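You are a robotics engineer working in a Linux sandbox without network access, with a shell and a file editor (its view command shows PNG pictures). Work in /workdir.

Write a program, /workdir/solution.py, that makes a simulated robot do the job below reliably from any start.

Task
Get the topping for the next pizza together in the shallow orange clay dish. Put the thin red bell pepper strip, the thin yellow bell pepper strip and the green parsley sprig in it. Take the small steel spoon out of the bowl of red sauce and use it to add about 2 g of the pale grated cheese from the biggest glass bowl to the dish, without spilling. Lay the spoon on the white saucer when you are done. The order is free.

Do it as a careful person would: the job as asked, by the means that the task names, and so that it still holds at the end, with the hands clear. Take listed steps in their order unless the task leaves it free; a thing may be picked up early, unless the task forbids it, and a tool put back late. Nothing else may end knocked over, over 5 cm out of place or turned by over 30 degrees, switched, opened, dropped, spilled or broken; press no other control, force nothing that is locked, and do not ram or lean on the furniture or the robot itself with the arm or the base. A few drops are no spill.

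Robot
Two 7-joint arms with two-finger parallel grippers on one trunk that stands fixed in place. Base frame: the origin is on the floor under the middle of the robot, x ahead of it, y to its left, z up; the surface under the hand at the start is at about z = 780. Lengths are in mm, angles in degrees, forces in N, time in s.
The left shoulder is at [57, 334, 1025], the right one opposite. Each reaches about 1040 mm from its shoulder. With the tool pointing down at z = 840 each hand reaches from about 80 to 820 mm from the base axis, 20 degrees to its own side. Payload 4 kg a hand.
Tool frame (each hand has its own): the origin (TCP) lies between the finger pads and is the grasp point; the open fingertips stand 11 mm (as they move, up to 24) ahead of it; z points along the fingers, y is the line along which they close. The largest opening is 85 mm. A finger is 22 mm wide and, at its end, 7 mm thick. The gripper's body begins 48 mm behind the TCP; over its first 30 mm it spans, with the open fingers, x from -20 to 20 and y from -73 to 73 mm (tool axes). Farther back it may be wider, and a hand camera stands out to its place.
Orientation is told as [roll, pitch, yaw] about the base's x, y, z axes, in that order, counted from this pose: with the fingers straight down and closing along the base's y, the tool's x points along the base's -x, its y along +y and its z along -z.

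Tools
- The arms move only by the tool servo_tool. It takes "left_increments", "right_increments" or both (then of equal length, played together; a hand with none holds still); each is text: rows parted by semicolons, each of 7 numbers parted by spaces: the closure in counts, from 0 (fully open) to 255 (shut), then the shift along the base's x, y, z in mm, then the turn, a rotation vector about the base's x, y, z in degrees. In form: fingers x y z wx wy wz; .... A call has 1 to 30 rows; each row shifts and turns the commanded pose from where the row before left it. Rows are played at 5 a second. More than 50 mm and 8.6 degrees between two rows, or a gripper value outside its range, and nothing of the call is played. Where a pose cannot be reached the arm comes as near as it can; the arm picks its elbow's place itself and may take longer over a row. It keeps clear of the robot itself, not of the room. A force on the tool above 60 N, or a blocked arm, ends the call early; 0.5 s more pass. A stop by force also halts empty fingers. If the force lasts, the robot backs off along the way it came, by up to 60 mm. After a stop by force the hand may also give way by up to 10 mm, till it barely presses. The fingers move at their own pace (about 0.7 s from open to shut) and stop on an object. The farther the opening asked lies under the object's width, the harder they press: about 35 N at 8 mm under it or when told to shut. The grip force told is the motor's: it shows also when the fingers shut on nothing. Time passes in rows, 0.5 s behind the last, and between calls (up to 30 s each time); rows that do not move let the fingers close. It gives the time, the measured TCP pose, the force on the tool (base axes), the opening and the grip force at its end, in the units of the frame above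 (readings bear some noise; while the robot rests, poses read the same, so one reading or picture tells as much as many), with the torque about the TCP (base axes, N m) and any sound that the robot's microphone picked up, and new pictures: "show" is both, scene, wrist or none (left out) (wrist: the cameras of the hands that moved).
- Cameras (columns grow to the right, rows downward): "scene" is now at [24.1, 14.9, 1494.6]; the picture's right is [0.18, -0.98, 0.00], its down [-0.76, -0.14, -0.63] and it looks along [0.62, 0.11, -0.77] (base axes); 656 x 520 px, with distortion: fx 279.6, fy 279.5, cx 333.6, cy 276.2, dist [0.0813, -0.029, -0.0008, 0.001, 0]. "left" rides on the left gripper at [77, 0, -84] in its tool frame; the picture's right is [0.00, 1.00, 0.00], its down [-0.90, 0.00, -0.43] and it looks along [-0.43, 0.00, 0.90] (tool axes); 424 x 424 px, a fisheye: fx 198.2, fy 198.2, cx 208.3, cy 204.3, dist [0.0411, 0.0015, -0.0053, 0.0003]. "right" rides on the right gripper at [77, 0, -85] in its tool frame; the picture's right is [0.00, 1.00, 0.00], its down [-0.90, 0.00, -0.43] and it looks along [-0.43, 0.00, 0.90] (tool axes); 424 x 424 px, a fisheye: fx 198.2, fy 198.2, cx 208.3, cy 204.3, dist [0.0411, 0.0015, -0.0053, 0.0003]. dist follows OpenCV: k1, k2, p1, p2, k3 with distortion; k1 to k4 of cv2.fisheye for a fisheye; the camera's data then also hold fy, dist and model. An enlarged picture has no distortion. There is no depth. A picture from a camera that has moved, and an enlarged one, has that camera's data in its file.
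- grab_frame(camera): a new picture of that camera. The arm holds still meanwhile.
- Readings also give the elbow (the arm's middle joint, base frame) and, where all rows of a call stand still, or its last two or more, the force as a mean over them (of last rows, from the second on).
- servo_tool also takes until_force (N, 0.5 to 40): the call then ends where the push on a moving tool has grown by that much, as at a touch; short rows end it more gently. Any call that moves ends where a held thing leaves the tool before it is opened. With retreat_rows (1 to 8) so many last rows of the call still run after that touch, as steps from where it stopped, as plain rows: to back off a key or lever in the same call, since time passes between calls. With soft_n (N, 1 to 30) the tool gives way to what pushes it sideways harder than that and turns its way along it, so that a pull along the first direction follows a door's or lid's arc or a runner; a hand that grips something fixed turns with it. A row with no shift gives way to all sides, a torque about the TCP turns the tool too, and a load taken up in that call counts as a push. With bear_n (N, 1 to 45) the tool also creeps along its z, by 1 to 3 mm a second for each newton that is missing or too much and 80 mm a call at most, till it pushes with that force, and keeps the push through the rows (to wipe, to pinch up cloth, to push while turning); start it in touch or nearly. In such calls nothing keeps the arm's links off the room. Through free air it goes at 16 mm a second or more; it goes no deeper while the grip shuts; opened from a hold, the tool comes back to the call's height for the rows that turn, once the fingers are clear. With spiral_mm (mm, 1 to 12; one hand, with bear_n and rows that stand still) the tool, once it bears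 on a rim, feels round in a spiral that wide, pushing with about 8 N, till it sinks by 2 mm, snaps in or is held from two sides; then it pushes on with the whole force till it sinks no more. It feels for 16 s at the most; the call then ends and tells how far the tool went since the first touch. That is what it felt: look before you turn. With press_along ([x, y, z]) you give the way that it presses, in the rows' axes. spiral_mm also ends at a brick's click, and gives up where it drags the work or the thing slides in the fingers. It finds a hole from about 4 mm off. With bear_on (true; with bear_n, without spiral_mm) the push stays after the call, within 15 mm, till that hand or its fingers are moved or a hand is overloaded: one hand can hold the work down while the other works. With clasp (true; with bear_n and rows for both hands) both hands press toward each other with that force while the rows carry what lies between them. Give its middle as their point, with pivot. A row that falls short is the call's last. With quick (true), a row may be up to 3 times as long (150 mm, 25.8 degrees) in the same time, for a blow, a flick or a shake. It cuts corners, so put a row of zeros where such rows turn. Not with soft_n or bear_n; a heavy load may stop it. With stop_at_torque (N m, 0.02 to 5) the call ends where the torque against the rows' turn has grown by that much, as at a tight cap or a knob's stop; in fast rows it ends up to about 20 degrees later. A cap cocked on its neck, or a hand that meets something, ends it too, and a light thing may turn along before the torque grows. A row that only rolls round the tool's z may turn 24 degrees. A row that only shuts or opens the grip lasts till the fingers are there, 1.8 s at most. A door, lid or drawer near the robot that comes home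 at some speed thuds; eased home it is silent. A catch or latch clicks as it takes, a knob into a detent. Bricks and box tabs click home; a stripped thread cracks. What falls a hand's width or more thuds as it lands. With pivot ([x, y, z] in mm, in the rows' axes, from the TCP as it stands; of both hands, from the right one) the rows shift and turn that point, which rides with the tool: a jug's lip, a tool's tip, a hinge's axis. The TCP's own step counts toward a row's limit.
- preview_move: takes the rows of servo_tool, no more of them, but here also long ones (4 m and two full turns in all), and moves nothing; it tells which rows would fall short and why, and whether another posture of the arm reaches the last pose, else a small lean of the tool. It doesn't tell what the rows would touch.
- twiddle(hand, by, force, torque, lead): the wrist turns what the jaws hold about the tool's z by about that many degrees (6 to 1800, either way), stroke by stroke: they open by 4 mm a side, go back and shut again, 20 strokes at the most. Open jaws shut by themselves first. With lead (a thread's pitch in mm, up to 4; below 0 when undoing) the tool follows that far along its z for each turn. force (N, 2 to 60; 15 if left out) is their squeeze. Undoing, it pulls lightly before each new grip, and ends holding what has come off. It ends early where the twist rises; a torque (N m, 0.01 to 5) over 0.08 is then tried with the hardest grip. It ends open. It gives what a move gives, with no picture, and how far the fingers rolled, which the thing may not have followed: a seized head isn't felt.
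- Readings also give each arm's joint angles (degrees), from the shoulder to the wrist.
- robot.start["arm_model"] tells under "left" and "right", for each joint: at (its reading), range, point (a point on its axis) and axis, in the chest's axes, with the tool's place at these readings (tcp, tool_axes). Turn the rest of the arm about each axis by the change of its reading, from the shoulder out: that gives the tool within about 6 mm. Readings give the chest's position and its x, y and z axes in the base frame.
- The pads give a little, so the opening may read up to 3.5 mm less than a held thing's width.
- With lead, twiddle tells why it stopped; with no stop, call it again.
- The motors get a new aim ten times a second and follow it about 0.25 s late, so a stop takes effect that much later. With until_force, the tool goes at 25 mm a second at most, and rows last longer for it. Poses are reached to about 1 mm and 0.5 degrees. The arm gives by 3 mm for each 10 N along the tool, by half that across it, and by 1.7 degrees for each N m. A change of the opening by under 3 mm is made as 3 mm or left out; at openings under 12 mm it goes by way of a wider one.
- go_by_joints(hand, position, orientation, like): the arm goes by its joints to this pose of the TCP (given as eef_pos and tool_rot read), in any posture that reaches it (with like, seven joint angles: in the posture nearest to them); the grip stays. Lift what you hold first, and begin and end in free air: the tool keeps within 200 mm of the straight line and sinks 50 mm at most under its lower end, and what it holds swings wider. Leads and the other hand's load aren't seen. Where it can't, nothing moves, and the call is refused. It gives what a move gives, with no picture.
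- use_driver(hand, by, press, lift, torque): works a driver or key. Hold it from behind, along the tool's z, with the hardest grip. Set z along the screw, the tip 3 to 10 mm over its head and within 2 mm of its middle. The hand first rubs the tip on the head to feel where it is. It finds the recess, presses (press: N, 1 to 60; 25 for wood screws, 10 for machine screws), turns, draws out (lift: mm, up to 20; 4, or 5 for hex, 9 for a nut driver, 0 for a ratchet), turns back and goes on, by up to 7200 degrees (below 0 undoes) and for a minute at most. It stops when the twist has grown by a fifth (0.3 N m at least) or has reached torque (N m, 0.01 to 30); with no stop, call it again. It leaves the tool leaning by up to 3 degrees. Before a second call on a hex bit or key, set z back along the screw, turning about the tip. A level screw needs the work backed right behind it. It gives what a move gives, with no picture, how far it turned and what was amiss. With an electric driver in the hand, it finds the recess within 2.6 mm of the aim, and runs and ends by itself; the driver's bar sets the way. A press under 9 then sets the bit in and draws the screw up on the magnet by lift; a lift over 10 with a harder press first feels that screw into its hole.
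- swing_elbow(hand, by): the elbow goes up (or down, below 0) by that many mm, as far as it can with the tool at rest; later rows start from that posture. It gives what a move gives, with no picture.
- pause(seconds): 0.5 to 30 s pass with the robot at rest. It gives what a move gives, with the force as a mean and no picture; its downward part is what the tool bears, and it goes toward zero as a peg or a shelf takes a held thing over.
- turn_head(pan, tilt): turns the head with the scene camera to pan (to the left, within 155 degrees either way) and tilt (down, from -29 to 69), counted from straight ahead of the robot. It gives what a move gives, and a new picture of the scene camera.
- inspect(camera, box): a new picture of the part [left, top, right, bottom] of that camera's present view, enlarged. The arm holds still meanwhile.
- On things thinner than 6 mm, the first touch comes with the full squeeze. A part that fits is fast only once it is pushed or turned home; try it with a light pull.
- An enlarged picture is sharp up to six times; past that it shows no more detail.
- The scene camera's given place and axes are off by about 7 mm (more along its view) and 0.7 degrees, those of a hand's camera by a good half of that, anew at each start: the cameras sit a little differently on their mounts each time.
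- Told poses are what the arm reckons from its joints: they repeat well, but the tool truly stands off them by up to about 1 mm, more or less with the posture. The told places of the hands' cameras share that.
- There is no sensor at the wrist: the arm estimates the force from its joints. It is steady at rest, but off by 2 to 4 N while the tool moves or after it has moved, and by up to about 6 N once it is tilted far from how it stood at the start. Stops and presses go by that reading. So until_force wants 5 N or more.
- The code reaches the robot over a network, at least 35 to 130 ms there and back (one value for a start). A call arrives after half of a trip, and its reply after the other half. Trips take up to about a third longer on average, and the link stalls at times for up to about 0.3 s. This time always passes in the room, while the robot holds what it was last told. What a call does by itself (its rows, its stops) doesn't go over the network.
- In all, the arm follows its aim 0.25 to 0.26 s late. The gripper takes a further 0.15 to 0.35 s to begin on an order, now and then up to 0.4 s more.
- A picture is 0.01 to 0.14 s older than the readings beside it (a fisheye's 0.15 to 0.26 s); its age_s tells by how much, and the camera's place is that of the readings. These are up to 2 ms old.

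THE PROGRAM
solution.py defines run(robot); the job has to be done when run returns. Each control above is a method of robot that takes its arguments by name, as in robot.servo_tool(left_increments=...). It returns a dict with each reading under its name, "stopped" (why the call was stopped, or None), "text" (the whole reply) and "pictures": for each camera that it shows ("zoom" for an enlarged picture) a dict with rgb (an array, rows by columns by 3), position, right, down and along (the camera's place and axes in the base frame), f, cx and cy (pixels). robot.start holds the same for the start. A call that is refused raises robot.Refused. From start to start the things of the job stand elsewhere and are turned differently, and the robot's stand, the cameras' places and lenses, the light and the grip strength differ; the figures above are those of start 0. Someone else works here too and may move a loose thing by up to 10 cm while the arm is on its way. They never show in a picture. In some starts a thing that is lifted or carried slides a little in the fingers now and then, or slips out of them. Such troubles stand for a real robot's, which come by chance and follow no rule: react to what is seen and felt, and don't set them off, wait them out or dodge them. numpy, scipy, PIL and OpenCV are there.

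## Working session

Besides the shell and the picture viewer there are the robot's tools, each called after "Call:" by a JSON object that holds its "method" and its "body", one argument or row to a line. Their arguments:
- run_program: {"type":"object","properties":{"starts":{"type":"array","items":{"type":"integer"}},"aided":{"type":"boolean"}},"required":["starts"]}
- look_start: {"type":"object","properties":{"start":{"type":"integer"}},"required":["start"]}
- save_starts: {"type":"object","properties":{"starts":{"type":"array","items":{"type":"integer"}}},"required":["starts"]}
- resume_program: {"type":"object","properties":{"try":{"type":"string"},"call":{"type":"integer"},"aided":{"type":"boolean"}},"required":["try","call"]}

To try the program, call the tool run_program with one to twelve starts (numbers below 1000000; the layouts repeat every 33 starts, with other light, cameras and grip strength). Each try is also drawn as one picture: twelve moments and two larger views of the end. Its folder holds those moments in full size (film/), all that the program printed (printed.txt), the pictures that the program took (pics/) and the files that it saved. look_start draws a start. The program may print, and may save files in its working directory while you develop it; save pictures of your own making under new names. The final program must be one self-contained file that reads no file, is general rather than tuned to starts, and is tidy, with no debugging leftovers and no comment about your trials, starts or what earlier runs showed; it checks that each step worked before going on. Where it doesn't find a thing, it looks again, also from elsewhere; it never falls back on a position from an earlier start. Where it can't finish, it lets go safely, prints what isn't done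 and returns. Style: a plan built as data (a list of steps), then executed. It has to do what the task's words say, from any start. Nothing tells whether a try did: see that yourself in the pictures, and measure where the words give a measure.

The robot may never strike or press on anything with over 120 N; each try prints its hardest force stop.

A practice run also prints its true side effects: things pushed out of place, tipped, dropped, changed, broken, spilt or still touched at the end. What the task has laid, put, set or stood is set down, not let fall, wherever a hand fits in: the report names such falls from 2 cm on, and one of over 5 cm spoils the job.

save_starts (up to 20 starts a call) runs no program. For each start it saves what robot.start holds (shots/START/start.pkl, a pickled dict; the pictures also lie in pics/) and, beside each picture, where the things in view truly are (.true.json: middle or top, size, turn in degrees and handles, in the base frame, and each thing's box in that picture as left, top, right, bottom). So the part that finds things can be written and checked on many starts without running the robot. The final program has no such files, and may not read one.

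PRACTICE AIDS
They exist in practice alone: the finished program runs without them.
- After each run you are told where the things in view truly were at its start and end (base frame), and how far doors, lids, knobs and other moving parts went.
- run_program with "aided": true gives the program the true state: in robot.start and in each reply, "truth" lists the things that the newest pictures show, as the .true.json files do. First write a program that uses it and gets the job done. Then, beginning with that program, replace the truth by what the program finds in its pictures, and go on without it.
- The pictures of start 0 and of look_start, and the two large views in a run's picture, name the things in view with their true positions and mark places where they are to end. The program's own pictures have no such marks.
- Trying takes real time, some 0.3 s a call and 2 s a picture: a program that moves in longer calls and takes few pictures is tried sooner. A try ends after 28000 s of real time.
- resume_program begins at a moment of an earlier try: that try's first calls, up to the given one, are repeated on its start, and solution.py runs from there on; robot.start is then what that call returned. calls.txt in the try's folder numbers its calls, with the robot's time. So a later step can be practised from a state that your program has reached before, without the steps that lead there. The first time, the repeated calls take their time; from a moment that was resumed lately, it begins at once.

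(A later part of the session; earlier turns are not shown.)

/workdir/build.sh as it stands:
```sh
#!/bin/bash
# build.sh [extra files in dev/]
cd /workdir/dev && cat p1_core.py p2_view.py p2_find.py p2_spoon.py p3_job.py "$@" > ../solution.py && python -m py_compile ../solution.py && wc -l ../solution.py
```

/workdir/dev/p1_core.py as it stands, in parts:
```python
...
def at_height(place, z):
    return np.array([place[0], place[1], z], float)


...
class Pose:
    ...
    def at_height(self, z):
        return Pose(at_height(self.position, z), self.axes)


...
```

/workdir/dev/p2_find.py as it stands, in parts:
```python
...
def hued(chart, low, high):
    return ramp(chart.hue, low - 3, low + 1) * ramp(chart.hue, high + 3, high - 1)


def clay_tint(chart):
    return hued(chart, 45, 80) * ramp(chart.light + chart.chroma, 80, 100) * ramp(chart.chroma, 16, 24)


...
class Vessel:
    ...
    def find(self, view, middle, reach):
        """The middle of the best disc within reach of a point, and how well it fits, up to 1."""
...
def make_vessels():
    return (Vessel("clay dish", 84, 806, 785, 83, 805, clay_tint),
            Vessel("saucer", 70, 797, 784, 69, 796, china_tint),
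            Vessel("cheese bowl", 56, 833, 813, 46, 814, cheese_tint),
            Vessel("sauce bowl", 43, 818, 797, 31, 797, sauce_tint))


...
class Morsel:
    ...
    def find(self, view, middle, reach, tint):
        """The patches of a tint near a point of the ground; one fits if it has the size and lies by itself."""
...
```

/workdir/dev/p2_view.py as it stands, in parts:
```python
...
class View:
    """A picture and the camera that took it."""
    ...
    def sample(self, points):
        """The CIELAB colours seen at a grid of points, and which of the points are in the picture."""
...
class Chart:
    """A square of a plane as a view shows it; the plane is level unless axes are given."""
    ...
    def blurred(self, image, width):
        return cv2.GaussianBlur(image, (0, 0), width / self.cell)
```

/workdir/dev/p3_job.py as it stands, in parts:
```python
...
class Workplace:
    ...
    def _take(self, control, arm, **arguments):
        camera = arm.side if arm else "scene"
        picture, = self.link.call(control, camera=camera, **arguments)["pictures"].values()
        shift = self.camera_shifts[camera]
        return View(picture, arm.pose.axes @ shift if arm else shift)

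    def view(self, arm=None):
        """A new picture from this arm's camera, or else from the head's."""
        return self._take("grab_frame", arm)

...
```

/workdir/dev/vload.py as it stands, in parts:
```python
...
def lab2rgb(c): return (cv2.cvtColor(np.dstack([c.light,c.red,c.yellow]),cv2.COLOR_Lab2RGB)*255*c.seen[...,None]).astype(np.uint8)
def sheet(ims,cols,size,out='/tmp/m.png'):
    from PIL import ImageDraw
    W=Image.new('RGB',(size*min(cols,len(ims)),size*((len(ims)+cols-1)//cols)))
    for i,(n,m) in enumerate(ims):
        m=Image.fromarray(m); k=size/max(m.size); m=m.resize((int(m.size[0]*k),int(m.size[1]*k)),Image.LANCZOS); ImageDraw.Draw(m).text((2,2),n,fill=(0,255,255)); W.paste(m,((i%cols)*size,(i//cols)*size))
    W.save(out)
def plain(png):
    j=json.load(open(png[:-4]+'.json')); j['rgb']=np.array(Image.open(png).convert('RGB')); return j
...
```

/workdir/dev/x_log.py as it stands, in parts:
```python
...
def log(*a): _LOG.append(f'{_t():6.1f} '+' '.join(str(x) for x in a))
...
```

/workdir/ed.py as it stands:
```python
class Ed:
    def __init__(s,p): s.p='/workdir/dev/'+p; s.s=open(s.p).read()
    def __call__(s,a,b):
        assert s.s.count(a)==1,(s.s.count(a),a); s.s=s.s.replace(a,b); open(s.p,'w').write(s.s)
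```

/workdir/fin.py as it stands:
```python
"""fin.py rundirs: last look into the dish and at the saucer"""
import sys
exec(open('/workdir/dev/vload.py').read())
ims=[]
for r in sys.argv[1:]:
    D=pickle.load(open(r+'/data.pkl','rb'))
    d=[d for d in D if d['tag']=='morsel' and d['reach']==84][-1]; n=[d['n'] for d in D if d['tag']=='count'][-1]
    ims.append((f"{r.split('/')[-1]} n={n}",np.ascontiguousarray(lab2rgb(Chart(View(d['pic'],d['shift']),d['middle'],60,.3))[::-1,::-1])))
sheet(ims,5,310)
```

```bash
cd /workdir && python - <<'E'
from ed import Ed
e=Ed('p2_view.py')
e('''    def sample(self, points):
        """The CIELAB colours seen at a grid of points, and which of the points are in the picture."""
''','''    def sample(self, points):
        """The colours seen at a grid of points, and which of the points are in the picture."""
''')
e('''        return cv2.cvtColor(colours.astype(np.float32) / 255, cv2.COLOR_RGB2Lab), seen
''','''        return colours.astype(np.float32) / 255, seen
''')
e('''    """A square of a plane as a view shows it; the plane is level unless axes are given."""
''','''    """A square of a plane as a view shows it, in CIELAB colours; the plane is level unless axes are given."""
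''')
e('''        lab, self.seen = view.sample(self.points)
        self.light, self.red, self.yellow = np.moveaxis(lab, -1, 0)
''','''        rgb, self.seen = view.sample(self.points)
        self.lab = cv2.cvtColor(rgb, cv2.COLOR_RGB2Lab)
        self.light, self.red, self.yellow = np.moveaxis(self.lab, -1, 0)
''')
e('''# ---------------------------------------------------------------- pictures

''','''# ---------------------------------------------------------------- pictures

TABLE = 780.0
WOOD = np.array([1.36, 1.0, 0.855])


''')
e('''        return cv2.GaussianBlur(image, (0, 0), width / self.cell)
''','''        return cv2.GaussianBlur(image, (0, 0), width / self.cell)


def white_balance(view):
    """A lookup table that undoes a camera's colour cast, judged by the table's wood; what is clipped stays so."""
    rgb, seen = view.sample(at_height((600, 0), TABLE) + np.mgrid[-200:201:5, -500:501:5, :1][..., 0].T)
    wood = rgb[seen & (rgb[..., 0] > 1.1 * rgb[..., 1])]
    tone = np.median(wood, axis=0) if len(wood) > 500 else WOOD
    gains = np.clip(WOOD * tone[1] / tone, 0.8, 1.25)
    levels = np.linspace(0, 1, 256)[:, None, None]
    return np.clip(255 * (gains * levels + np.maximum(1 - gains, 0) * levels ** 16), 0, 255).round().astype(np.uint8)
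''')
e=Ed('p2_find.py')
e('''    lab = np.dstack([chart.light, chart.red, chart.yellow])
    ground = np.median(lab[chart.seen & (chart.offsets[..., 0] > 12)], axis=0)
    fingers = (np.linalg.norm(lab - ground''','''    ground = np.median(chart.lab[chart.seen & (chart.offsets[..., 0] > 12)], axis=0)
    fingers = (np.linalg.norm(chart.lab - ground''')
e=Ed('p2_spoon.py')
e('chart.blurred(np.dstack([chart.light, chart.red, chart.yellow]), 0.4)','chart.blurred(chart.lab, 0.4)')
e=Ed('p3_job.py')
e('TABLE = 780.0\n','')
e('''        self.camera_shifts = {camera: np.zeros(3) for camera in ("scene", "left", "right")}
''','''        self.balances = {camera: white_balance(View(picture)) for camera, picture in robot.start["pictures"].items()}
        self.camera_shifts = {camera: np.zeros(3) for camera in self.balances}
''')
e('''        shift = self.camera_shifts[camera]
''','''        picture = dict(picture, rgb=cv2.LUT(picture["rgb"], self.balances[camera]))
        shift = self.camera_shifts[camera]
''')
E
./build.sh x_log.py; cat > /tmp/wb.py <<'E'
exec(open('/workdir/dev/vload.py').read())
V=pickle.load(open('/tmp/V.pkl','rb'))
st=pickle.load(open('shots/3/start.pkl','rb')); print(list(st['pictures']))
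R={}
for r in V:
    B={c:white_balance(View(plain(r['run']+f'/pics/000_{c}.png'))) for c in ('scene','left','right')}
    for cam in B:
        for k,pic in (('raw',r[cam]),('wb',dict(r[cam],rgb=cv2.LUT(r[cam]['rgb'],B[cam])))):
            for ves,p in zip(make_vessels(),r['P']):
                if cam=='scene' or ves.name=='clay dish': R.setdefault((cam,ves.name,k),[]).append(ves.find(View(pic),p,60)[1])
for k in sorted(R): print(k,np.round(np.sort(R[k])[[0,1,2,5,25]],2))
E
python /tmp/wb.py
```

```text
1236 ../solution.py
['scene', 'right', 'left']
('left', 'clay dish', 'raw') [0.18 0.67 0.7  0.77 0.84]
('left', 'clay dish', 'wb') [0.18 0.74 0.75 0.78 0.84]
('right', 'clay dish', 'raw') [0.67 0.7  0.74 0.76 0.86]
('right', 'clay dish', 'wb') [0.66 0.74 0.74 0.77 0.87]
('scene', 'cheese bowl', 'raw') [0.34 0.62 0.68 0.69 0.76]
('scene', 'cheese bowl', 'wb') [0.62 0.67 0.68 0.69 0.77]
('scene', 'clay dish', 'raw') [0.76 0.77 0.82 0.88 0.96]
('scene', 'clay dish', 'wb') [0.77 0.82 0.85 0.88 0.96]
('scene', 'sauce bowl', 'raw') [0.62 0.64 0.65 0.66 0.72]
('scene', 'sauce bowl', 'wb') [0.64 0.66 0.67 0.68 0.73]
('scene', 'saucer', 'raw') [0.85 0.86 0.88 0.91 0.98]
('scene', 'saucer', 'wb') [0.85 0.86 0.88 0.91 0.98]
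```

```bash
cd /workdir && cat >> /tmp/wb.py <<'E'
ims=[]
for cam in ('left','right','scene'):
  for i in np.argsort(R[(cam,'clay dish','wb')])[:3]:
    r=V[i]; B=white_balance(View(plain(r['run']+f'/pics/000_{cam}.png'))); v=View(dict(r[cam],rgb=cv2.LUT(r[cam]['rgb'],B)))
    c=Chart(v,at_height(r['P'][0],805),120,1.0); m=np.linalg.norm(c.offsets,axis=-1)<60
    print(cam,r['s'],R[(cam,'clay dish','wb')][i].round(2),[np.percentile(a[m],[10,50,90]).round().tolist() for a in (c.light,c.chroma,c.hue)])
    ims+=[(f"{cam} {r['s']}",np.ascontiguousarray(lab2rgb(c))),('',np.dstack([(clay_tint(c)*255).astype(np.uint8)]*3))]
sheet(ims,6,220)
E
python /tmp/wb.py | tail -9
```

```text
left 83 0.18 [[27.0, 56.0, 69.0], [5.0, 13.0, 71.0], [28.0, 45.0, 51.0]]
left 4 0.74 [[31.0, 67.0, 73.0], [7.0, 60.0, 67.0], [42.0, 48.0, 52.0]]
left 33 0.75 [[57.0, 62.0, 66.0], [47.0, 56.0, 60.0], [44.0, 47.0, 48.0]]
right 68 0.66 [[74.0, 76.0, 79.0], [40.0, 46.0, 51.0], [51.0, 53.0, 54.0]]
right 76 0.74 [[70.0, 72.0, 74.0], [45.0, 49.0, 55.0], [49.0, 51.0, 52.0]]
right 40 0.74 [[59.0, 61.0, 64.0], [51.0, 55.0, 57.0], [46.0, 47.0, 48.0]]
scene 12 0.77 [[70.0, 72.0, 76.0], [46.0, 58.0, 64.0], [53.0, 54.0, 55.0]]
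scene 18 0.82 [[67.0, 70.0, 73.0], [51.0, 63.0, 66.0], [49.0, 51.0, 52.0]]
scene 44 0.85 [[62.0, 65.0, 68.0], [57.0, 65.0, 66.0], [47.0, 49.0, 50.0]]
```

View /tmp/m.png

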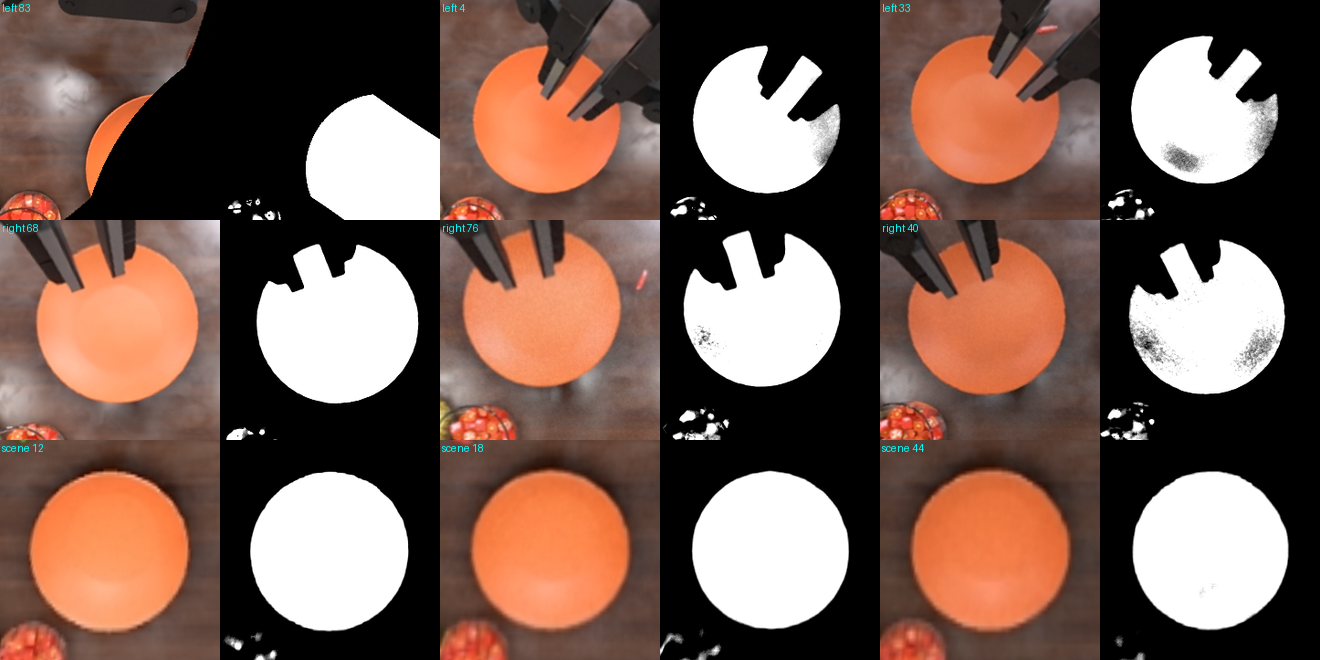

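```bash
cd /workdir && python - <<'E'
from ed import Ed
e=Ed('p2_find.py'); e('hued(chart, 45, 80)','hued(chart, 41, 80)')
import glob,re
for r in sorted(glob.glob('runs/052_*')+glob.glob('runs/049_*')):
    out=[]
    for l in open(r+'/log.txt'):
        w=l.split()
        if w[1]=='COUNT': out.append(f'[{w[2]}]')
        if w[1]=='SCOOP': out.append(f'w{w[5]} d{w[7]}')
        if w[1]=='LOAD': out.append(f'L{w[2]}')
    print(r[5:],' '.join(out))
E
./build.sh x_log.py
```

```text
049_start66 [0] w8 d3.9 L2 [2] w8 d5.4 L4 [6] w8 d6.8 L6 [13] w3 d3.5 L5 [18]
049_start67 [0] w8 d3.9 L10 [10] w6 d1.6 L4 [12] w4 d0.7 L4 [20]
049_start68 [0] w8 d3.9 L3 [3] w8 d5.4 L5 [9] w7 d5.7 L6 [17]
049_start69 [0] w8 d3.9 L5 [5] w8 d5.0 L11 [17]
049_start70 [0] w8 d3.9 L2 [2] w8 d5.4 L6 [8] w8 d6.1 L0 [8] w8 d7.0 L5 [12] w4 d5.5 L1 [13] w3 d5.7 L3 [15]
049_start71 [0] w8 d3.9 L11 [12] w4 d-0.3 L2 [14]
052_start100 [0] w8 d3.9 L8 [8] w8 d3.9 L7 [15]
052_start101 [0] w8 d3.9 L6 [5] w8 d4.6 L14 [5] w8 d2.6 L2 [5] w8 d4.1 L6 [9] w7 d4.0 L12 [9] w7 d2.3 L7 [12] w4 d-0.1 L2 [13] w3 d-0.2 L7 [13] w3 d-1.6 L5 [15]
052_start102 [0] w8 d3.9 L4 [4] w8 d5.3 L7 [12] w4 d2.5 L1 [13] w3 d2.7 L2 [15]
052_start67 [0] w8 d3.9 L6 [6] w8 d4.6 L5 [11] w5 d3.2 L5 [14]
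052_start79 [0] w8 d3.9 L7 [8] w8 d4.2 L13 [8] w8 d2.5 L10 [16]
052_start80 [0] w8 d3.9 L10 [8] w8 d3.2 L6 [14]
052_start81 [0] w8 d3.9 L6 [6] w8 d4.6 L10 [15]
052_start82 [0] w8 d3.9 L9 [7] w8 d3.6 L3 [8] w8 d5.1 L8 [16]
052_start83 [0] w8 d3.9 L6 [0] w8 d4.6 L5 [0] w8 d5.7 L13 [0] w8 d3.9 L7 [3] w8 d4.2 L6 [6] w8 d5.0 L6 [9] w7 d4.9 L8 [14]
052_start84 [0] w8 d3.9 L5 [4] w8 d5.0 L7 [10] w6 d3.7 L8 [17]
052_start85 [0] w8 d3.9 L5 [6] w8 d5.0 L6 [12] w4 d2.5 L11 [12] w4 d0.4 L7 [12] w4 d-0.6 L6 [16]
052_start99 [0] w8 d3.9 L6 [5] w8 d4.6 L5 [9] w7 d4.9 L4 [13] w3 d2.7 L7 [13] w3 d1.3 L7 [13] w3 d-0.1 L2 [14]
1236 ../solution.py
```

```bash
cd /workdir && python - <<'E'
import glob
seen=set()
for r in sorted(glob.glob('runs/0[2-9]*/log.txt')):
    L=open(r).read().split('\n'); step=None; tg=None
    for i,l in enumerate(L):
        w=l.split()
        if len(w)<2: continue
        if w[1]=='==': step=' '.join(w[2:5])
        if w[1]=='grip': tg=float(w[0])
        if w[1]=='SETBACK' and ('left the tool' in l or 'come along' in l or 'not in the hand' in l):
            s=r.split('start')[1].split('/')[0]
            print(r[5:-8],step,'after',round(float(w[0])-tg,1),' '.join(w[2:11]))
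E
```

```text
026_start2 put the yellow after 4.9 the left arm was stopped in row 13 (left
026_start9 put the red after 7.7 the right arm was stopped in row 1 (right
026_start9 put the yellow after 7.2 the left arm was stopped in row 26 (left
027_start4 take the spoon after 4.9 the left arm was stopped in row 1 (left
027_start8 put the parsley after 1.6 it did not come along
043_start33 put the yellow after 4.1 the right arm was stopped in row 11 (right
043_start34 put the parsley after 3.1 the right arm was stopped in row 6 (right
043_start37 put the red after 5.0 the left arm was stopped in row 13 (left
043_start38 put the yellow after 8.1 the left arm was stopped in row 29 (left
043_start44 put the yellow after 4.4 the left arm was stopped in row 13 (left
043_start45 put the red after 4.9 the left arm was stopped in row 14 (left
048_start33 put the yellow after 3.8 the right arm was stopped in row 9 (right
048_start48 put the parsley after 5.2 the right arm was stopped in row 16 (right
049_start68 put the yellow after 4.1 the left arm was stopped in row 11 (left
049_start69 take the spoon after 1.7 the left arm was stopped in row 7 (left
052_start101 put the parsley after 3.2 the right arm was stopped in row 6 (right
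052_start102 put the parsley after 5.2 the right arm was stopped in row 15 (right
052_start82 put the red after 6.3 the left arm was stopped in row 20 (left
052_start99 take the spoon after 2.9 the left arm was stopped in row 11 (left
```

Call:
{"method": "run_program", "body": {
  "starts": [83,84,102,103,104,105,106,107,108,109,110,111]
}}

```text
start 83: the program ran to its end; ended at 326 s after 234 calls; force stops 0; side effects: none; picture: runs/055_start83/film.png
truly, at the start (base frame, mm): bell pepper strip middle [435.0, -1.0, 782.0], turned -16.0 degrees; clay dish middle [590.0, -40.0, 793.0], turned -90.0 degrees; parsley sprig middle [565.0, 75.0, 784.0], turned 47.0 degrees; small spoon middle [518.0, -224.0, 806.0], turned 126.0 degrees; grated cheese bowl middle [593.0, 189.0, 807.0], turned -19.0 degrees; saucer top [560.0, 354.0, 784.0], turned 95.0 degrees; pizza sauce bowl middle [530.0, -240.0, 799.0], turned 90.0 degrees; saucer middle [560.0, 354.0, 788.0], turned 95.0 degrees; diced tomato bowl middle [721.0, -128.0, 799.0], turned -90.0 degrees; sweetcorn bowl middle [705.0, -206.0, 799.0], turned -90.0 degrees
truly, at the end (base frame, mm): bell pepper strip middle [594.0, -13.0, 787.0], turned 150.0 degrees; clay dish middle [590.0, -40.0, 793.0], turned -90.0 degrees; bell pepper strip middle [578.0, -41.0, 787.0], turned -162.0 degrees; parsley sprig middle [592.0, -31.0, 790.0], turned 4.0 degrees; small spoon middle [546.0, 358.0, 791.0], turned 153.0 degrees; grated cheese bowl middle [593.0, 189.0, 807.0], turned -19.0 degrees; saucer top [560.0, 354.0, 784.0], turned 95.0 degrees; saucer middle [560.0, 354.0, 788.0], turned 95.0 degrees; pizza sauce bowl middle [530.0, -240.0, 799.0], turned 90.0 degrees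; bread slice middle [776.0, -376.0, 813.0]
The topping is in the dish and the spoon on the saucer.
time 326.0 counts [0, 6, 9, 13, 14] loads [7, 4, 7, 3]

start 84: the program ran to its end; ended at 335 s after 235 calls; force stops 0; side effects: none; picture: runs/055_start84/film.png
truly, at the start (base frame, mm): bell pepper strip middle [373.0, 222.0, 782.0], turned -170.0 degrees; clay dish middle [590.0, -90.0, 793.0], turned -90.0 degrees; bell pepper strip middle [485.0, -191.0, 782.0], turned 68.0 degrees; parsley sprig middle [618.0, -257.0, 784.0], turned -38.0 degrees; small spoon middle [518.0, -274.0, 806.0], turned 126.0 degrees; grated cheese bowl middle [526.0, 85.0, 807.0], turned 4.0 degrees; saucer top [589.0, 356.0, 784.0], turned 82.0 degrees; pizza sauce bowl middle [530.0, -290.0, 799.0], turned 90.0 degrees; sweetcorn bowl middle [705.0, -256.0, 799.0], turned -90.0 degrees; saucer middle [589.0, 356.0, 788.0], turned 82.0 degrees; diced tomato bowl middle [721.0, -178.0, 799.0], turned -90.0 degrees; bread slice middle [776.0, -426.0, 813.0]; chilli flake bowl middle [773.0, 68.0, 795.0], turned -90.0 degrees
truly, at the end (base frame, mm): bell pepper strip middle [599.0, -65.0, 787.0], turned -45.0 degrees; clay dish middle [590.0, -90.0, 793.0], turned -90.0 degrees; bell pepper strip middle [591.0, -82.0, 787.0], turned 108.0 degrees; parsley sprig middle [571.0, -62.0, 788.0], turned -81.0 degrees; small spoon middle [575.0, 359.0, 790.0], turned 155.0 degrees; grated cheese bowl middle [526.0, 85.0, 807.0], turned 4.0 degrees; saucer top [589.0, 356.0, 784.0], turned 82.0 degrees; saucer middle [589.0, 356.0, 788.0], turned 82.0 degrees; pizza sauce bowl middle [530.0, -290.0, 799.0], turned 90.0 degrees; bread slice middle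 [776.0, -426.0, 813.0]
The topping is in the dish and the spoon on the saucer.
time 334.6 counts [0, 6, 12, 12, 16] loads [5, 7, 10, 6]

start 102: the program ran to its end; ended at 332 s after 233 calls; force stops 0; side effects: none; picture: runs/055_start102/film.png
truly, at the start (base frame, mm): bell pepper strip middle [384.0, -79.0, 782.0], turned -46.0 degrees; clay dish middle [540.0, -140.0, 793.0], turned -90.0 degrees; bell pepper strip middle [390.0, -300.0, 782.0], turned -91.0 degrees; parsley sprig middle [409.0, -398.0, 784.0], turned 177.0 degrees; small spoon middle [468.0, -324.0, 806.0], turned 126.0 degrees; grated cheese bowl middle [462.0, 107.0, 807.0], turned -136.0 degrees; saucer top [502.0, 292.0, 784.0], turned -155.0 degrees; pizza sauce bowl middle [480.0, -340.0, 799.0], turned 90.0 degrees; sweetcorn bowl middle [655.0, -306.0, 799.0], turned -90.0 degrees; chilli flake bowl middle [723.0, 18.0, 795.0], turned -90.0 degrees; diced tomato bowl middle [671.0, -228.0, 799.0], turned -90.0 degrees; saucer middle [502.0, 292.0, 788.0], turned -155.0 degrees; oregano bowl middle [785.0, -23.0, 795.0], turned -90.0 degrees; bread slice middle [726.0, -476.0, 813.0]; pizza seasoning bowl middle [780.0, -85.0, 795.0], turned -90.0 degrees; bread slice middle [744.0, -458.0, 800.0]
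truly, at the end (base frame, mm): bell pepper strip middle [529.0, -190.0, 787.0], turned 150.0 degrees; clay dish middle [519.0, -210.0, 793.0], turned -90.0 degrees; bell pepper strip middle [517.0, -196.0, 787.0], turned 149.0 degrees; parsley sprig middle [500.0, -225.0, 788.0], turned 164.0 degrees; small spoon middle [492.0, 301.0, 790.0], turned 138.0 degrees; grated cheese bowl middle [462.0, 107.0, 807.0], turned -136.0 degrees; saucer top [502.0, 292.0, 784.0], turned -155.0 degrees; pizza sauce bowl middle [481.0, -341.0, 799.0], turned 90.0 degrees; saucer middle [502.0, 292.0, 788.0], turned -155.0 degrees; bread slice middle [726.0, -476.0, 813.0]; sweetcorn bowl middle [655.0, -306.0, 799.0], turned -90.0 degrees; bread slice middle [744.0, -458.0, 800.0]; serving board middle [764.0, -444.0, 788.0], turned -61.0 degrees; pan support middle [803.0, 366.0, 883.0], turned -90.0 degrees
Setback in 'take the spoon out of the sauce': the left arm was stopped in row 5 (left hand): the held thing left the tool; the commanded pose is now the measured one
The topping is in the dish and the spoon on the saucer.
time 331.7 counts [0, 3, 10, 16] loads [3, 7, 6]

start 103: the program ran to its end; ended at 366 s after 257 calls; force stops 0; side effects: none; picture: runs/055_start103/film.png
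truly, at the start (base frame, mm): clay dish middle [640.0, -140.0, 793.0], turned -90.0 degrees; bell pepper strip middle [440.0, -44.0, 782.0], turned 68.0 degrees; parsley sprig middle [513.0, -439.0, 784.0], turned 106.0 degrees; small spoon middle [568.0, -324.0, 806.0], turned 126.0 degrees; grated cheese bowl middle [579.0, 46.0, 807.0], turned -93.0 degrees; saucer top [535.0, 317.0, 784.0], turned -4.0 degrees; pizza sauce bowl middle [580.0, -340.0, 799.0], turned 90.0 degrees; sweetcorn bowl middle [755.0, -306.0, 799.0], turned -90.0 degrees; saucer middle [535.0, 317.0, 788.0], turned -4.0 degrees; diced tomato bowl middle [771.0, -228.0, 799.0], turned -90.0 degrees
truly, at the end (base frame, mm): bell pepper strip middle [640.0, -164.0, 787.0], turned -173.0 degrees; clay dish middle [640.0, -140.0, 793.0], turned -90.0 degrees; bell pepper strip middle [639.0, -155.0, 787.0], turned -180.0 degrees; parsley sprig middle [618.0, -154.0, 788.0], turned 15.0 degrees; small spoon middle [522.0, 322.0, 790.0], turned 142.0 degrees; grated cheese bowl middle [578.0, 45.0, 807.0], turned -93.0 degrees; saucer top [535.0, 317.0, 784.0], turned -4.0 degrees; pizza sauce bowl middle [580.0, -340.0, 799.0], turned 89.0 degrees; saucer middle [535.0, 317.0, 788.0], turned -4.0 degrees
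The topping is in the dish and the spoon on the saucer.
time 365.9 counts [0, 1, 11, 11, 12, 14] loads [1, 10, 12, 2, 4]

start 104: the program ran to its end; ended at 328 s after 240 calls; force stops 0; side effects: none; picture: runs/055_start104/film.png
truly, at the start (base frame, mm): clay dish middle [528.0, -110.0, 793.0], turned -91.0 degrees; bell pepper strip middle [363.0, -85.0, 782.0], turned 178.0 degrees; parsley sprig middle [320.0, -266.0, 784.0], turned -150.0 degrees; small spoon middle [468.0, -274.0, 806.0], turned 126.0 degrees; grated cheese bowl middle [546.0, 86.0, 807.0], turned 39.0 degrees; saucer top [408.0, 289.0, 784.0], turned 77.0 degrees; pizza sauce bowl middle [480.0, -290.0, 799.0], turned 90.0 degrees; sweetcorn bowl middle [655.0, -256.0, 799.0], turned -90.0 degrees; saucer middle [408.0, 289.0, 788.0], turned 77.0 degrees; diced tomato bowl middle [671.0, -178.0, 799.0], turned -90.0 degrees; bread slice middle [726.0, -426.0, 813.0]; bread slice middle [744.0, -408.0, 800.0]; serving board middle [764.0, -394.0, 788.0], turned -61.0 degrees; olive bowl middle [778.0, -205.0, 803.0], turned -90.0 degrees; chilli flake bowl middle [723.0, 68.0, 795.0], turned -90.0 degrees
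truly, at the end (base frame, mm): bell pepper strip middle [526.0, -81.0, 787.0], turned -180.0 degrees; clay dish middle [528.0, -110.0, 793.0], turned -91.0 degrees; bell pepper strip middle [518.0, -113.0, 787.0], turned 0.0 degrees; parsley sprig middle [521.0, -93.0, 789.0], turned -22.0 degrees; small spoon middle [398.0, 297.0, 790.0], turned 132.0 degrees; grated cheese bowl middle [546.0, 86.0, 807.0], turned 39.0 degrees; saucer top [408.0, 289.0, 784.0], turned 77.0 degrees; pizza sauce bowl middle [480.0, -290.0, 799.0], turned 89.0 degrees; saucer middle [408.0, 289.0, 788.0], turned 77.0 degrees; bread slice middle [726.0, -426.0, 813.0]; bread slice middle [744.0, -408.0, 800.0]; serving board middle [764.0, -394.0, 788.0], turned -61.0 degrees; pan support middle [803.0, 416.0, 883.0], turned -90.0 degrees; sweetcorn bowl middle [655.0, -256.0, 799.0], turned -90.0 degrees; frying pan middle [864.0, 476.0, 929.0], turned 46.0 degrees
Setback in 'put the yellow pepper strip in the dish': the fingers closed on nothing
The topping is in the dish and the spoon on the saucer.
time 327.2 counts [0, 8, 11, 16] loads [8, 5, 6]

start 105: the program ran to its end; ended at 383 s after 265 calls; force stops 0; side effects: none; picture: runs/055_start105/film.png
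truly, at the start (base frame, mm): bell pepper strip middle [412.0, 222.0, 782.0], turned 74.0 degrees; clay dish middle [473.0, -159.0, 793.0], turned 18.0 degrees; bell pepper strip middle [399.0, 124.0, 782.0], turned -156.0 degrees; parsley sprig middle [379.0, -381.0, 784.0], turned 146.0 degrees; small spoon middle [518.0, -324.0, 806.0], turned 126.0 degrees; grated cheese bowl middle [593.0, 35.0, 807.0], turned 43.0 degrees; saucer top [570.0, 236.0, 784.0], turned 135.0 degrees; pizza sauce bowl middle [530.0, -340.0, 799.0], turned 90.0 degrees; saucer middle [570.0, 236.0, 788.0], turned 135.0 degrees; sweetcorn bowl middle [705.0, -306.0, 799.0], turned -90.0 degrees; diced tomato bowl middle [721.0, -228.0, 799.0], turned -90.0 degrees; chilli flake bowl middle [773.0, 18.0, 795.0], turned -90.0 degrees; pan support middle [853.0, 366.0, 883.0], turned -90.0 degrees; olive bowl middle [828.0, -255.0, 803.0], turned -90.0 degrees; bread slice middle [776.0, -476.0, 813.0]; bread slice middle [794.0, -458.0, 800.0]
truly, at the end (base frame, mm): bell pepper strip middle [472.0, -132.0, 787.0], turned -166.0 degrees; clay dish middle [473.0, -159.0, 793.0], turned 18.0 degrees; bell pepper strip middle [471.0, -145.0, 787.0], turned 17.0 degrees; parsley sprig middle [479.0, -180.0, 789.0], turned -66.0 degrees; small spoon middle [556.0, 246.0, 791.0], turned 145.0 degrees; grated cheese bowl middle [593.0, 35.0, 807.0], turned 43.0 degrees; saucer top [570.0, 236.0, 784.0], turned 135.0 degrees; pizza sauce bowl middle [530.0, -340.0, 799.0], turned 89.0 degrees; saucer middle [570.0, 236.0, 788.0], turned 135.0 degrees; bread slice middle [776.0, -476.0, 813.0]; sweetcorn bowl middle [705.0, -306.0, 799.0], turned -90.0 degrees
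The topping is in the dish and the spoon on the saucer.
time 382.2 counts [0, 5, 9, 9, 12, 13, 16] loads [7, 6, 10, 3, 1, 5]

start 106: the program ran to its end; ended at 336 s after 237 calls; force stops 0; side effects: none; picture: runs/055_start106/film.png
truly, at the start (base frame, mm): bell pepper strip middle [495.0, -19.0, 782.0], turned -26.0 degrees; clay dish middle [640.0, -40.0, 793.0], turned -90.0 degrees; bell pepper strip middle [424.0, 53.0, 782.0], turned 34.0 degrees; parsley sprig middle [572.0, -324.0, 784.0], turned 82.0 degrees; small spoon middle [568.0, -224.0, 806.0], turned 126.0 degrees; grated cheese bowl middle [667.0, 147.0, 807.0], turned -51.0 degrees; saucer top [473.0, 367.0, 784.0], turned 12.0 degrees; pizza sauce bowl middle [580.0, -240.0, 799.0], turned 90.0 degrees; saucer middle [473.0, 367.0, 788.0], turned 12.0 degrees
truly, at the end (base frame, mm): bell pepper strip middle [615.0, -46.0, 787.0], turned 136.0 degrees; clay dish middle [640.0, -40.0, 793.0], turned -90.0 degrees; bell pepper strip middle [645.0, -18.0, 787.0], turned 166.0 degrees; parsley sprig middle [643.0, -65.0, 789.0], turned -35.0 degrees; small spoon middle [461.0, 376.0, 791.0], turned 149.0 degrees; grated cheese bowl middle [667.0, 147.0, 807.0], turned -51.0 degrees; saucer top [473.0, 367.0, 784.0], turned 12.0 degrees; saucer middle [473.0, 367.0, 788.0], turned 12.0 degrees; pizza sauce bowl middle [580.0, -240.0, 799.0], turned 88.0 degrees
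The topping is in the dish and the spoon on the saucer.
time 335.5 counts [0, 6, 9, 13, 16] loads [7, 3, 4, 4]

start 107: the program ran to its end; ended at 325 s after 238 calls; force stops 0; side effects: parsley sprig was let fall 2 cm into its place; picture: runs/055_start107/film.png
truly, at the start (base frame, mm): bell pepper strip middle [462.0, 123.0, 782.0], turned -152.0 degrees; clay dish middle [496.0, -144.0, 793.0], turned 6.0 degrees; parsley sprig middle [363.0, -53.0, 784.0], turned 71.0 degrees; small spoon middle [518.0, -324.0, 806.0], turned 126.0 degrees; grated cheese bowl middle [575.0, 112.0, 807.0], turned -38.0 degrees; saucer top [532.0, 389.0, 784.0], turned 142.0 degrees; pizza sauce bowl middle [530.0, -340.0, 799.0], turned 90.0 degrees; diced tomato bowl middle [721.0, -228.0, 799.0], turned -90.0 degrees; sweetcorn bowl middle [705.0, -306.0, 799.0], turned -90.0 degrees; saucer middle [532.0, 389.0, 788.0], turned 142.0 degrees; olive bowl middle [828.0, -255.0, 803.0], turned -90.0 degrees; pizza seasoning bowl middle [830.0, -85.0, 795.0], turned -90.0 degrees; chilli flake bowl middle [773.0, 18.0, 795.0], turned -90.0 degrees; bread slice middle [776.0, -476.0, 813.0]
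truly, at the end (base frame, mm): bell pepper strip middle [518.0, -124.0, 787.0], turned -45.0 degrees; clay dish middle [496.0, -144.0, 793.0], turned 6.0 degrees; bell pepper strip middle [508.0, -131.0, 787.0], turned -46.0 degrees; parsley sprig middle [491.0, -165.0, 791.0], turned 160.0 degrees; small spoon middle [520.0, 395.0, 790.0], turned 150.0 degrees; grated cheese bowl middle [575.0, 112.0, 807.0], turned -38.0 degrees; saucer top [532.0, 389.0, 784.0], turned 142.0 degrees; saucer middle [532.0, 389.0, 788.0], turned 142.0 degrees; pizza sauce bowl middle [530.0, -340.0, 799.0], turned 90.0 degrees; bread slice middle [776.0, -476.0, 813.0]; sweetcorn bowl middle [705.0, -306.0, 799.0], turned -90.0 degrees
Setback in 'put the parsley sprig in the dish': the right arm was stopped in row 1 (right hand): the held thing left the tool; the commanded pose is now the measured one
The topping is in the dish and the spoon on the saucer.
time 324.3 counts [0, 5, 11, 11, 14] loads [6, 6, 12, 5]

start 108: the program ran to its end; ended at 275 s after 201 calls; force stops 0; side effects: none; picture: runs/055_start108/film.png
truly, at the start (base frame, mm): bell pepper strip middle [416.0, 318.0, 782.0], turned 20.0 degrees; clay dish middle [640.0, -40.0, 793.0], turned -90.0 degrees; small spoon middle [568.0, -224.0, 806.0], turned 126.0 degrees; grated cheese bowl middle [607.0, 231.0, 807.0], turned -141.0 degrees; saucer top [543.0, 392.0, 784.0], turned 3.0 degrees; saucer middle [543.0, 392.0, 788.0], turned 3.0 degrees; pizza sauce bowl middle [580.0, -240.0, 799.0], turned 90.0 degrees; diced tomato bowl middle [771.0, -128.0, 799.0], turned -90.0 degrees
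truly, at the end (base frame, mm): bell pepper strip middle [626.0, -56.0, 787.0], turned -150.0 degrees; clay dish middle [640.0, -40.0, 793.0], turned -90.0 degrees; bell pepper strip middle [645.0, -23.0, 787.0], turned -135.0 degrees; parsley sprig middle [614.0, -37.0, 788.0], turned -97.0 degrees; small spoon middle [530.0, 399.0, 790.0], turned 160.0 degrees; grated cheese bowl middle [607.0, 231.0, 807.0], turned -141.0 degrees; saucer top [543.0, 392.0, 784.0], turned 3.0 degrees; saucer middle [543.0, 392.0, 788.0], turned 3.0 degrees; pizza sauce bowl middle [580.0, -240.0, 799.0], turned 89.0 degrees
The topping is in the dish and the spoon on the saucer.
time 274.9 counts [0, 10, 15] loads [9, 4]

start 109: the program ran to its end; ended at 313 s after 232 calls; force stops 0; side effects: none; picture: runs/055_start109/film.png
truly, at the start (base frame, mm): clay dish middle [629.0, -159.0, 793.0], turned 176.0 degrees; parsley sprig middle [450.0, -321.0, 784.0], turned 11.0 degrees; small spoon middle [568.0, -324.0, 806.0], turned 126.0 degrees; grated cheese bowl middle [506.0, 66.0, 807.0], turned -157.0 degrees; saucer top [567.0, 344.0, 784.0], turned 161.0 degrees; pizza sauce bowl middle [580.0, -340.0, 799.0], turned 90.0 degrees; saucer middle [567.0, 344.0, 788.0], turned 161.0 degrees
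truly, at the end (base frame, mm): bell pepper strip middle [638.0, -182.0, 787.0], turned 27.0 degrees; clay dish middle [629.0, -159.0, 793.0], turned 176.0 degrees; bell pepper strip middle [626.0, -167.0, 787.0], turned 61.0 degrees; parsley sprig middle [650.0, -138.0, 789.0], turned 34.0 degrees; small spoon middle [554.0, 352.0, 791.0], turned 153.0 degrees; grated cheese bowl middle [506.0, 66.0, 807.0], turned -157.0 degrees; saucer top [567.0, 344.0, 784.0], turned 161.0 degrees; saucer middle [567.0, 344.0, 788.0], turned 161.0 degrees; pizza sauce bowl middle [580.0, -340.0, 799.0], turned 90.0 degrees
The topping is in the dish and the spoon on the saucer.
time 313.2 counts [0, 3, 13, 13, 15] loads [4, 11, 1, 3]

start 110: the program ran to its end; ended at 295 s after 218 calls; force stops 0; side effects: parsley sprig was let fall 4 cm into its place; picture: runs/055_start110/film.png
truly, at the start (base frame, mm): bell pepper strip middle [460.0, 29.0, 782.0], turned -139.0 degrees; clay dish middle [590.0, -40.0, 793.0], turned -90.0 degrees; bell pepper strip middle [386.0, -37.0, 782.0], turned 123.0 degrees; parsley sprig middle [574.0, 102.0, 784.0], turned -30.0 degrees; small spoon middle [518.0, -224.0, 806.0], turned 126.0 degrees; grated cheese bowl middle [480.0, 265.0, 807.0], turned 93.0 degrees; saucer top [563.0, 469.0, 784.0], turned 113.0 degrees; saucer middle [563.0, 469.0, 788.0], turned 113.0 degrees; pizza sauce bowl middle [530.0, -240.0, 799.0], turned 90.0 degrees; diced tomato bowl middle [721.0, -128.0, 799.0], turned -90.0 degrees; sweetcorn bowl middle [705.0, -206.0, 799.0], turned -90.0 degrees; chilli flake bowl middle [773.0, 118.0, 795.0], turned -90.0 degrees
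truly, at the end (base frame, mm): bell pepper strip middle [591.0, -16.0, 787.0], turned 30.0 degrees; clay dish middle [590.0, -40.0, 793.0], turned -90.0 degrees; bell pepper strip middle [585.0, -42.0, 787.0], turned 105.0 degrees; parsley sprig middle [578.0, 3.0, 789.0], turned 177.0 degrees; small spoon middle [547.0, 475.0, 791.0], turned 169.0 degrees; grated cheese bowl middle [480.0, 265.0, 807.0], turned 93.0 degrees; saucer top [563.0, 469.0, 784.0], turned 113.0 degrees; saucer middle [563.0, 469.0, 788.0], turned 113.0 degrees; pizza sauce bowl middle [530.0, -240.0, 799.0], turned 89.0 degrees
Setback in 'put the parsley sprig in the dish': the left arm was stopped in row 27 (left hand): the held thing left the tool; the commanded pose is now the measured one
The topping is in the dish and the spoon on the saucer.
time 294.4 counts [0, 9, 12, 16] loads [11, 5, 5]

start 111: the program ran to its end; ended at 325 s after 245 calls; force stops 0; side effects: none; picture: runs/055_start111/film.png
truly, at the start (base frame, mm): bell pepper strip middle [326.0, 74.0, 782.0], turned 74.0 degrees; clay dish middle [540.0, -140.0, 793.0], turned -90.0 degrees; bell pepper strip middle [382.0, -232.0, 782.0], turned -168.0 degrees; parsley sprig middle [426.0, -238.0, 784.0], turned 19.0 degrees; small spoon middle [468.0, -324.0, 806.0], turned 126.0 degrees; grated cheese bowl middle [473.0, 71.0, 807.0], turned -44.0 degrees; saucer top [389.0, 375.0, 784.0], turned 77.0 degrees; pizza sauce bowl middle [480.0, -340.0, 799.0], turned 90.0 degrees; saucer middle [389.0, 375.0, 788.0], turned 77.0 degrees; sweetcorn bowl middle [655.0, -306.0, 799.0], turned -90.0 degrees; diced tomato bowl middle [671.0, -228.0, 799.0], turned -90.0 degrees; chilli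 flake bowl middle [723.0, 18.0, 795.0], turned -90.0 degrees
truly, at the end (base frame, mm): bell pepper strip middle [521.0, -159.0, 787.0], turned 119.0 degrees; clay dish middle [540.0, -140.0, 793.0], turned -90.0 degrees; bell pepper strip middle [540.0, -147.0, 787.0], turned 16.0 degrees; parsley sprig middle [551.0, -164.0, 788.0], turned 79.0 degrees; small spoon middle [378.0, 383.0, 790.0], turned 141.0 degrees; grated cheese bowl middle [473.0, 71.0, 807.0], turned -44.0 degrees; saucer top [389.0, 375.0, 784.0], turned 77.0 degrees; saucer middle [389.0, 375.0, 788.0], turned 77.0 degrees; pizza sauce bowl middle [481.0, -341.0, 799.0], turned 89.0 degrees; bread slice middle [726.0, -476.0, 813.0]; sweetcorn bowl middle [655.0, -306.0, 799.0], turned -90.0 degrees; bread slice middle [744.0, -458.0, 800.0]; serving board middle [764.0, -444.0, 788.0], turned -61.0 degrees; pan support middle [803.0, 366.0, 883.0], turned -90.0 degrees
The topping is in the dish and the spoon on the saucer.
time 324.5 counts [0, 2, 9, 11, 17] loads [2, 6, 2, 7]
```

```bash
cd /workdir
python fin.py runs/055*; awk '/== put the yellow/{f=1} /== put the parsley/{f=0} f' runs/055_start104/log.txt | grep -v -E ' V .* head 0\.[6-9]|\[\]$' | cut -c1-170; echo; awk '/== put the parsley/{f=1} f' runs/055_start107/log.txt | grep -v -E ' V .* head 0\.[6-9]|\[\]$' | cut -c1-170
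```

```text
 218.2 == put the yellow pepper strip in the dish
 219.6 SPOT [0.0, 30.0] abs [528.0, -81.0] 0 2.3
 219.6 M yellow pepper strip head [(0.99, [535.9, 192.7], -156, None)]
 219.6 M yellow pepper strip head [(0.99, [535.9, 192.6], -156, None)]
 219.6 G left az -126 room 49 clear 11
 225.8 M yellow pepper strip hand [(0.98, [536.5, 191.3], -153, None)]
 225.8 G left az -123 room 49 clear 12
 227.3 M yellow pepper strip hand [(0.98, [535.7, 190.7], -153, None)]
 232.7 stopped: stopped in row 9 (left hand): the force on the tool changed by as much as was asked; the commanded pose now lies on the row's line, as far along as the to
 236.7 grip left 3.5 -> 4.0 0.1 z 809.4
 239.0 grip left 24.0 -> 24.0 0.0 z 809.3
 239.0 SETBACK the fingers closed on nothing
 247.5 SPOT [0.0, 30.0] abs [528.0, -81.0] 0 2.3
 247.5 M yellow pepper strip head [(0.99, [536.0, 193.1], -156, None)]
 247.5 M yellow pepper strip head [(0.99, [536.1, 193.0], -156, None)]
 247.5 M yellow pepper strip head [(0.2, [639.8, -447.7], -165, None)]
 247.5 G left az -126 room 49 clear 10
 253.7 M yellow pepper strip hand [(0.99, [536.2, 191.2], -153, None)]
 253.7 G left az -123 room 49 clear 11
 255.0 M yellow pepper strip hand [(1.0, [534.8, 191.7], -154, None)]
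 260.9 stopped: stopped in row 11 (left hand): the force on the tool changed by as much as was asked; the commanded pose now lies on the row's line, as far along as the t
 264.2 grip left 3.5 -> 6.0 5.9 z 805.2
 264.2 WAY [[535, 191, 823], [420, 110, 823], [528, -81, 823]]
 271.0 V clay dish hand 0.7 err None at [529.0, -110.0]
 276.0 grip left 16.0 -> 16.1 0.0 z 816.0
 284.9 M yellow pepper strip head [(0.96, [524.3, -81.8], 180, None)]

 289.6 == put the parsley sprig in the dish
 291.0 SPOT [-25.1, -17.2] abs [470.9, -162.2] 30 -0.9
 291.0 M parsley sprig head [(0.97, [364.2, -55.2], -161, None)]
 291.0 M parsley sprig head [(0.97, [364.3, -55.3], -161, None)]
 291.0 G right az 109 room 34 clear 34
 297.6 M parsley sprig hand [(0.86, [360.6, -54.8], 161, None)]
 297.6 G right az 71 room 33 clear 27
 299.9 M parsley sprig hand [(0.85, [360.1, -52.6], -176, None)]
 305.6 stopped: stopped in row 11 (right hand): the force on the tool changed by as much as was asked; the commanded pose now lies on the row's line, as far along as the 
 306.4 M parsley sprig hand [(0.88, [361.0, -52.7], 174, None)]
 306.4 BREADTH 17.1 None F [0.2, 0.5, 1.0]
 309.3 grip right 12.2 -> 16.8 20.5 z 804.6
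 309.3 WAY [[361, -52, 823], [421, -110, 823], [471, -162, 823]]
 313.4 V clay dish hand 0.85 err None at [496.0, -143.0]
 314.5 stopped: stopped in row 1 (right hand): the held thing left the tool; the commanded pose is now the measured one
 314.5 SETBACK the right arm was stopped in row 1 (right hand): the held thing left the tool; the commanded pose is now the measured one
 321.7 JOINTS right [-58.  18. -41.  88.  12.  78. 136.] [-60.  19. -43.  89.  13.  78. 135.]
 324.3 M parsley sprig head [(0.58, [493.0, -167.9], 132, None)]
```

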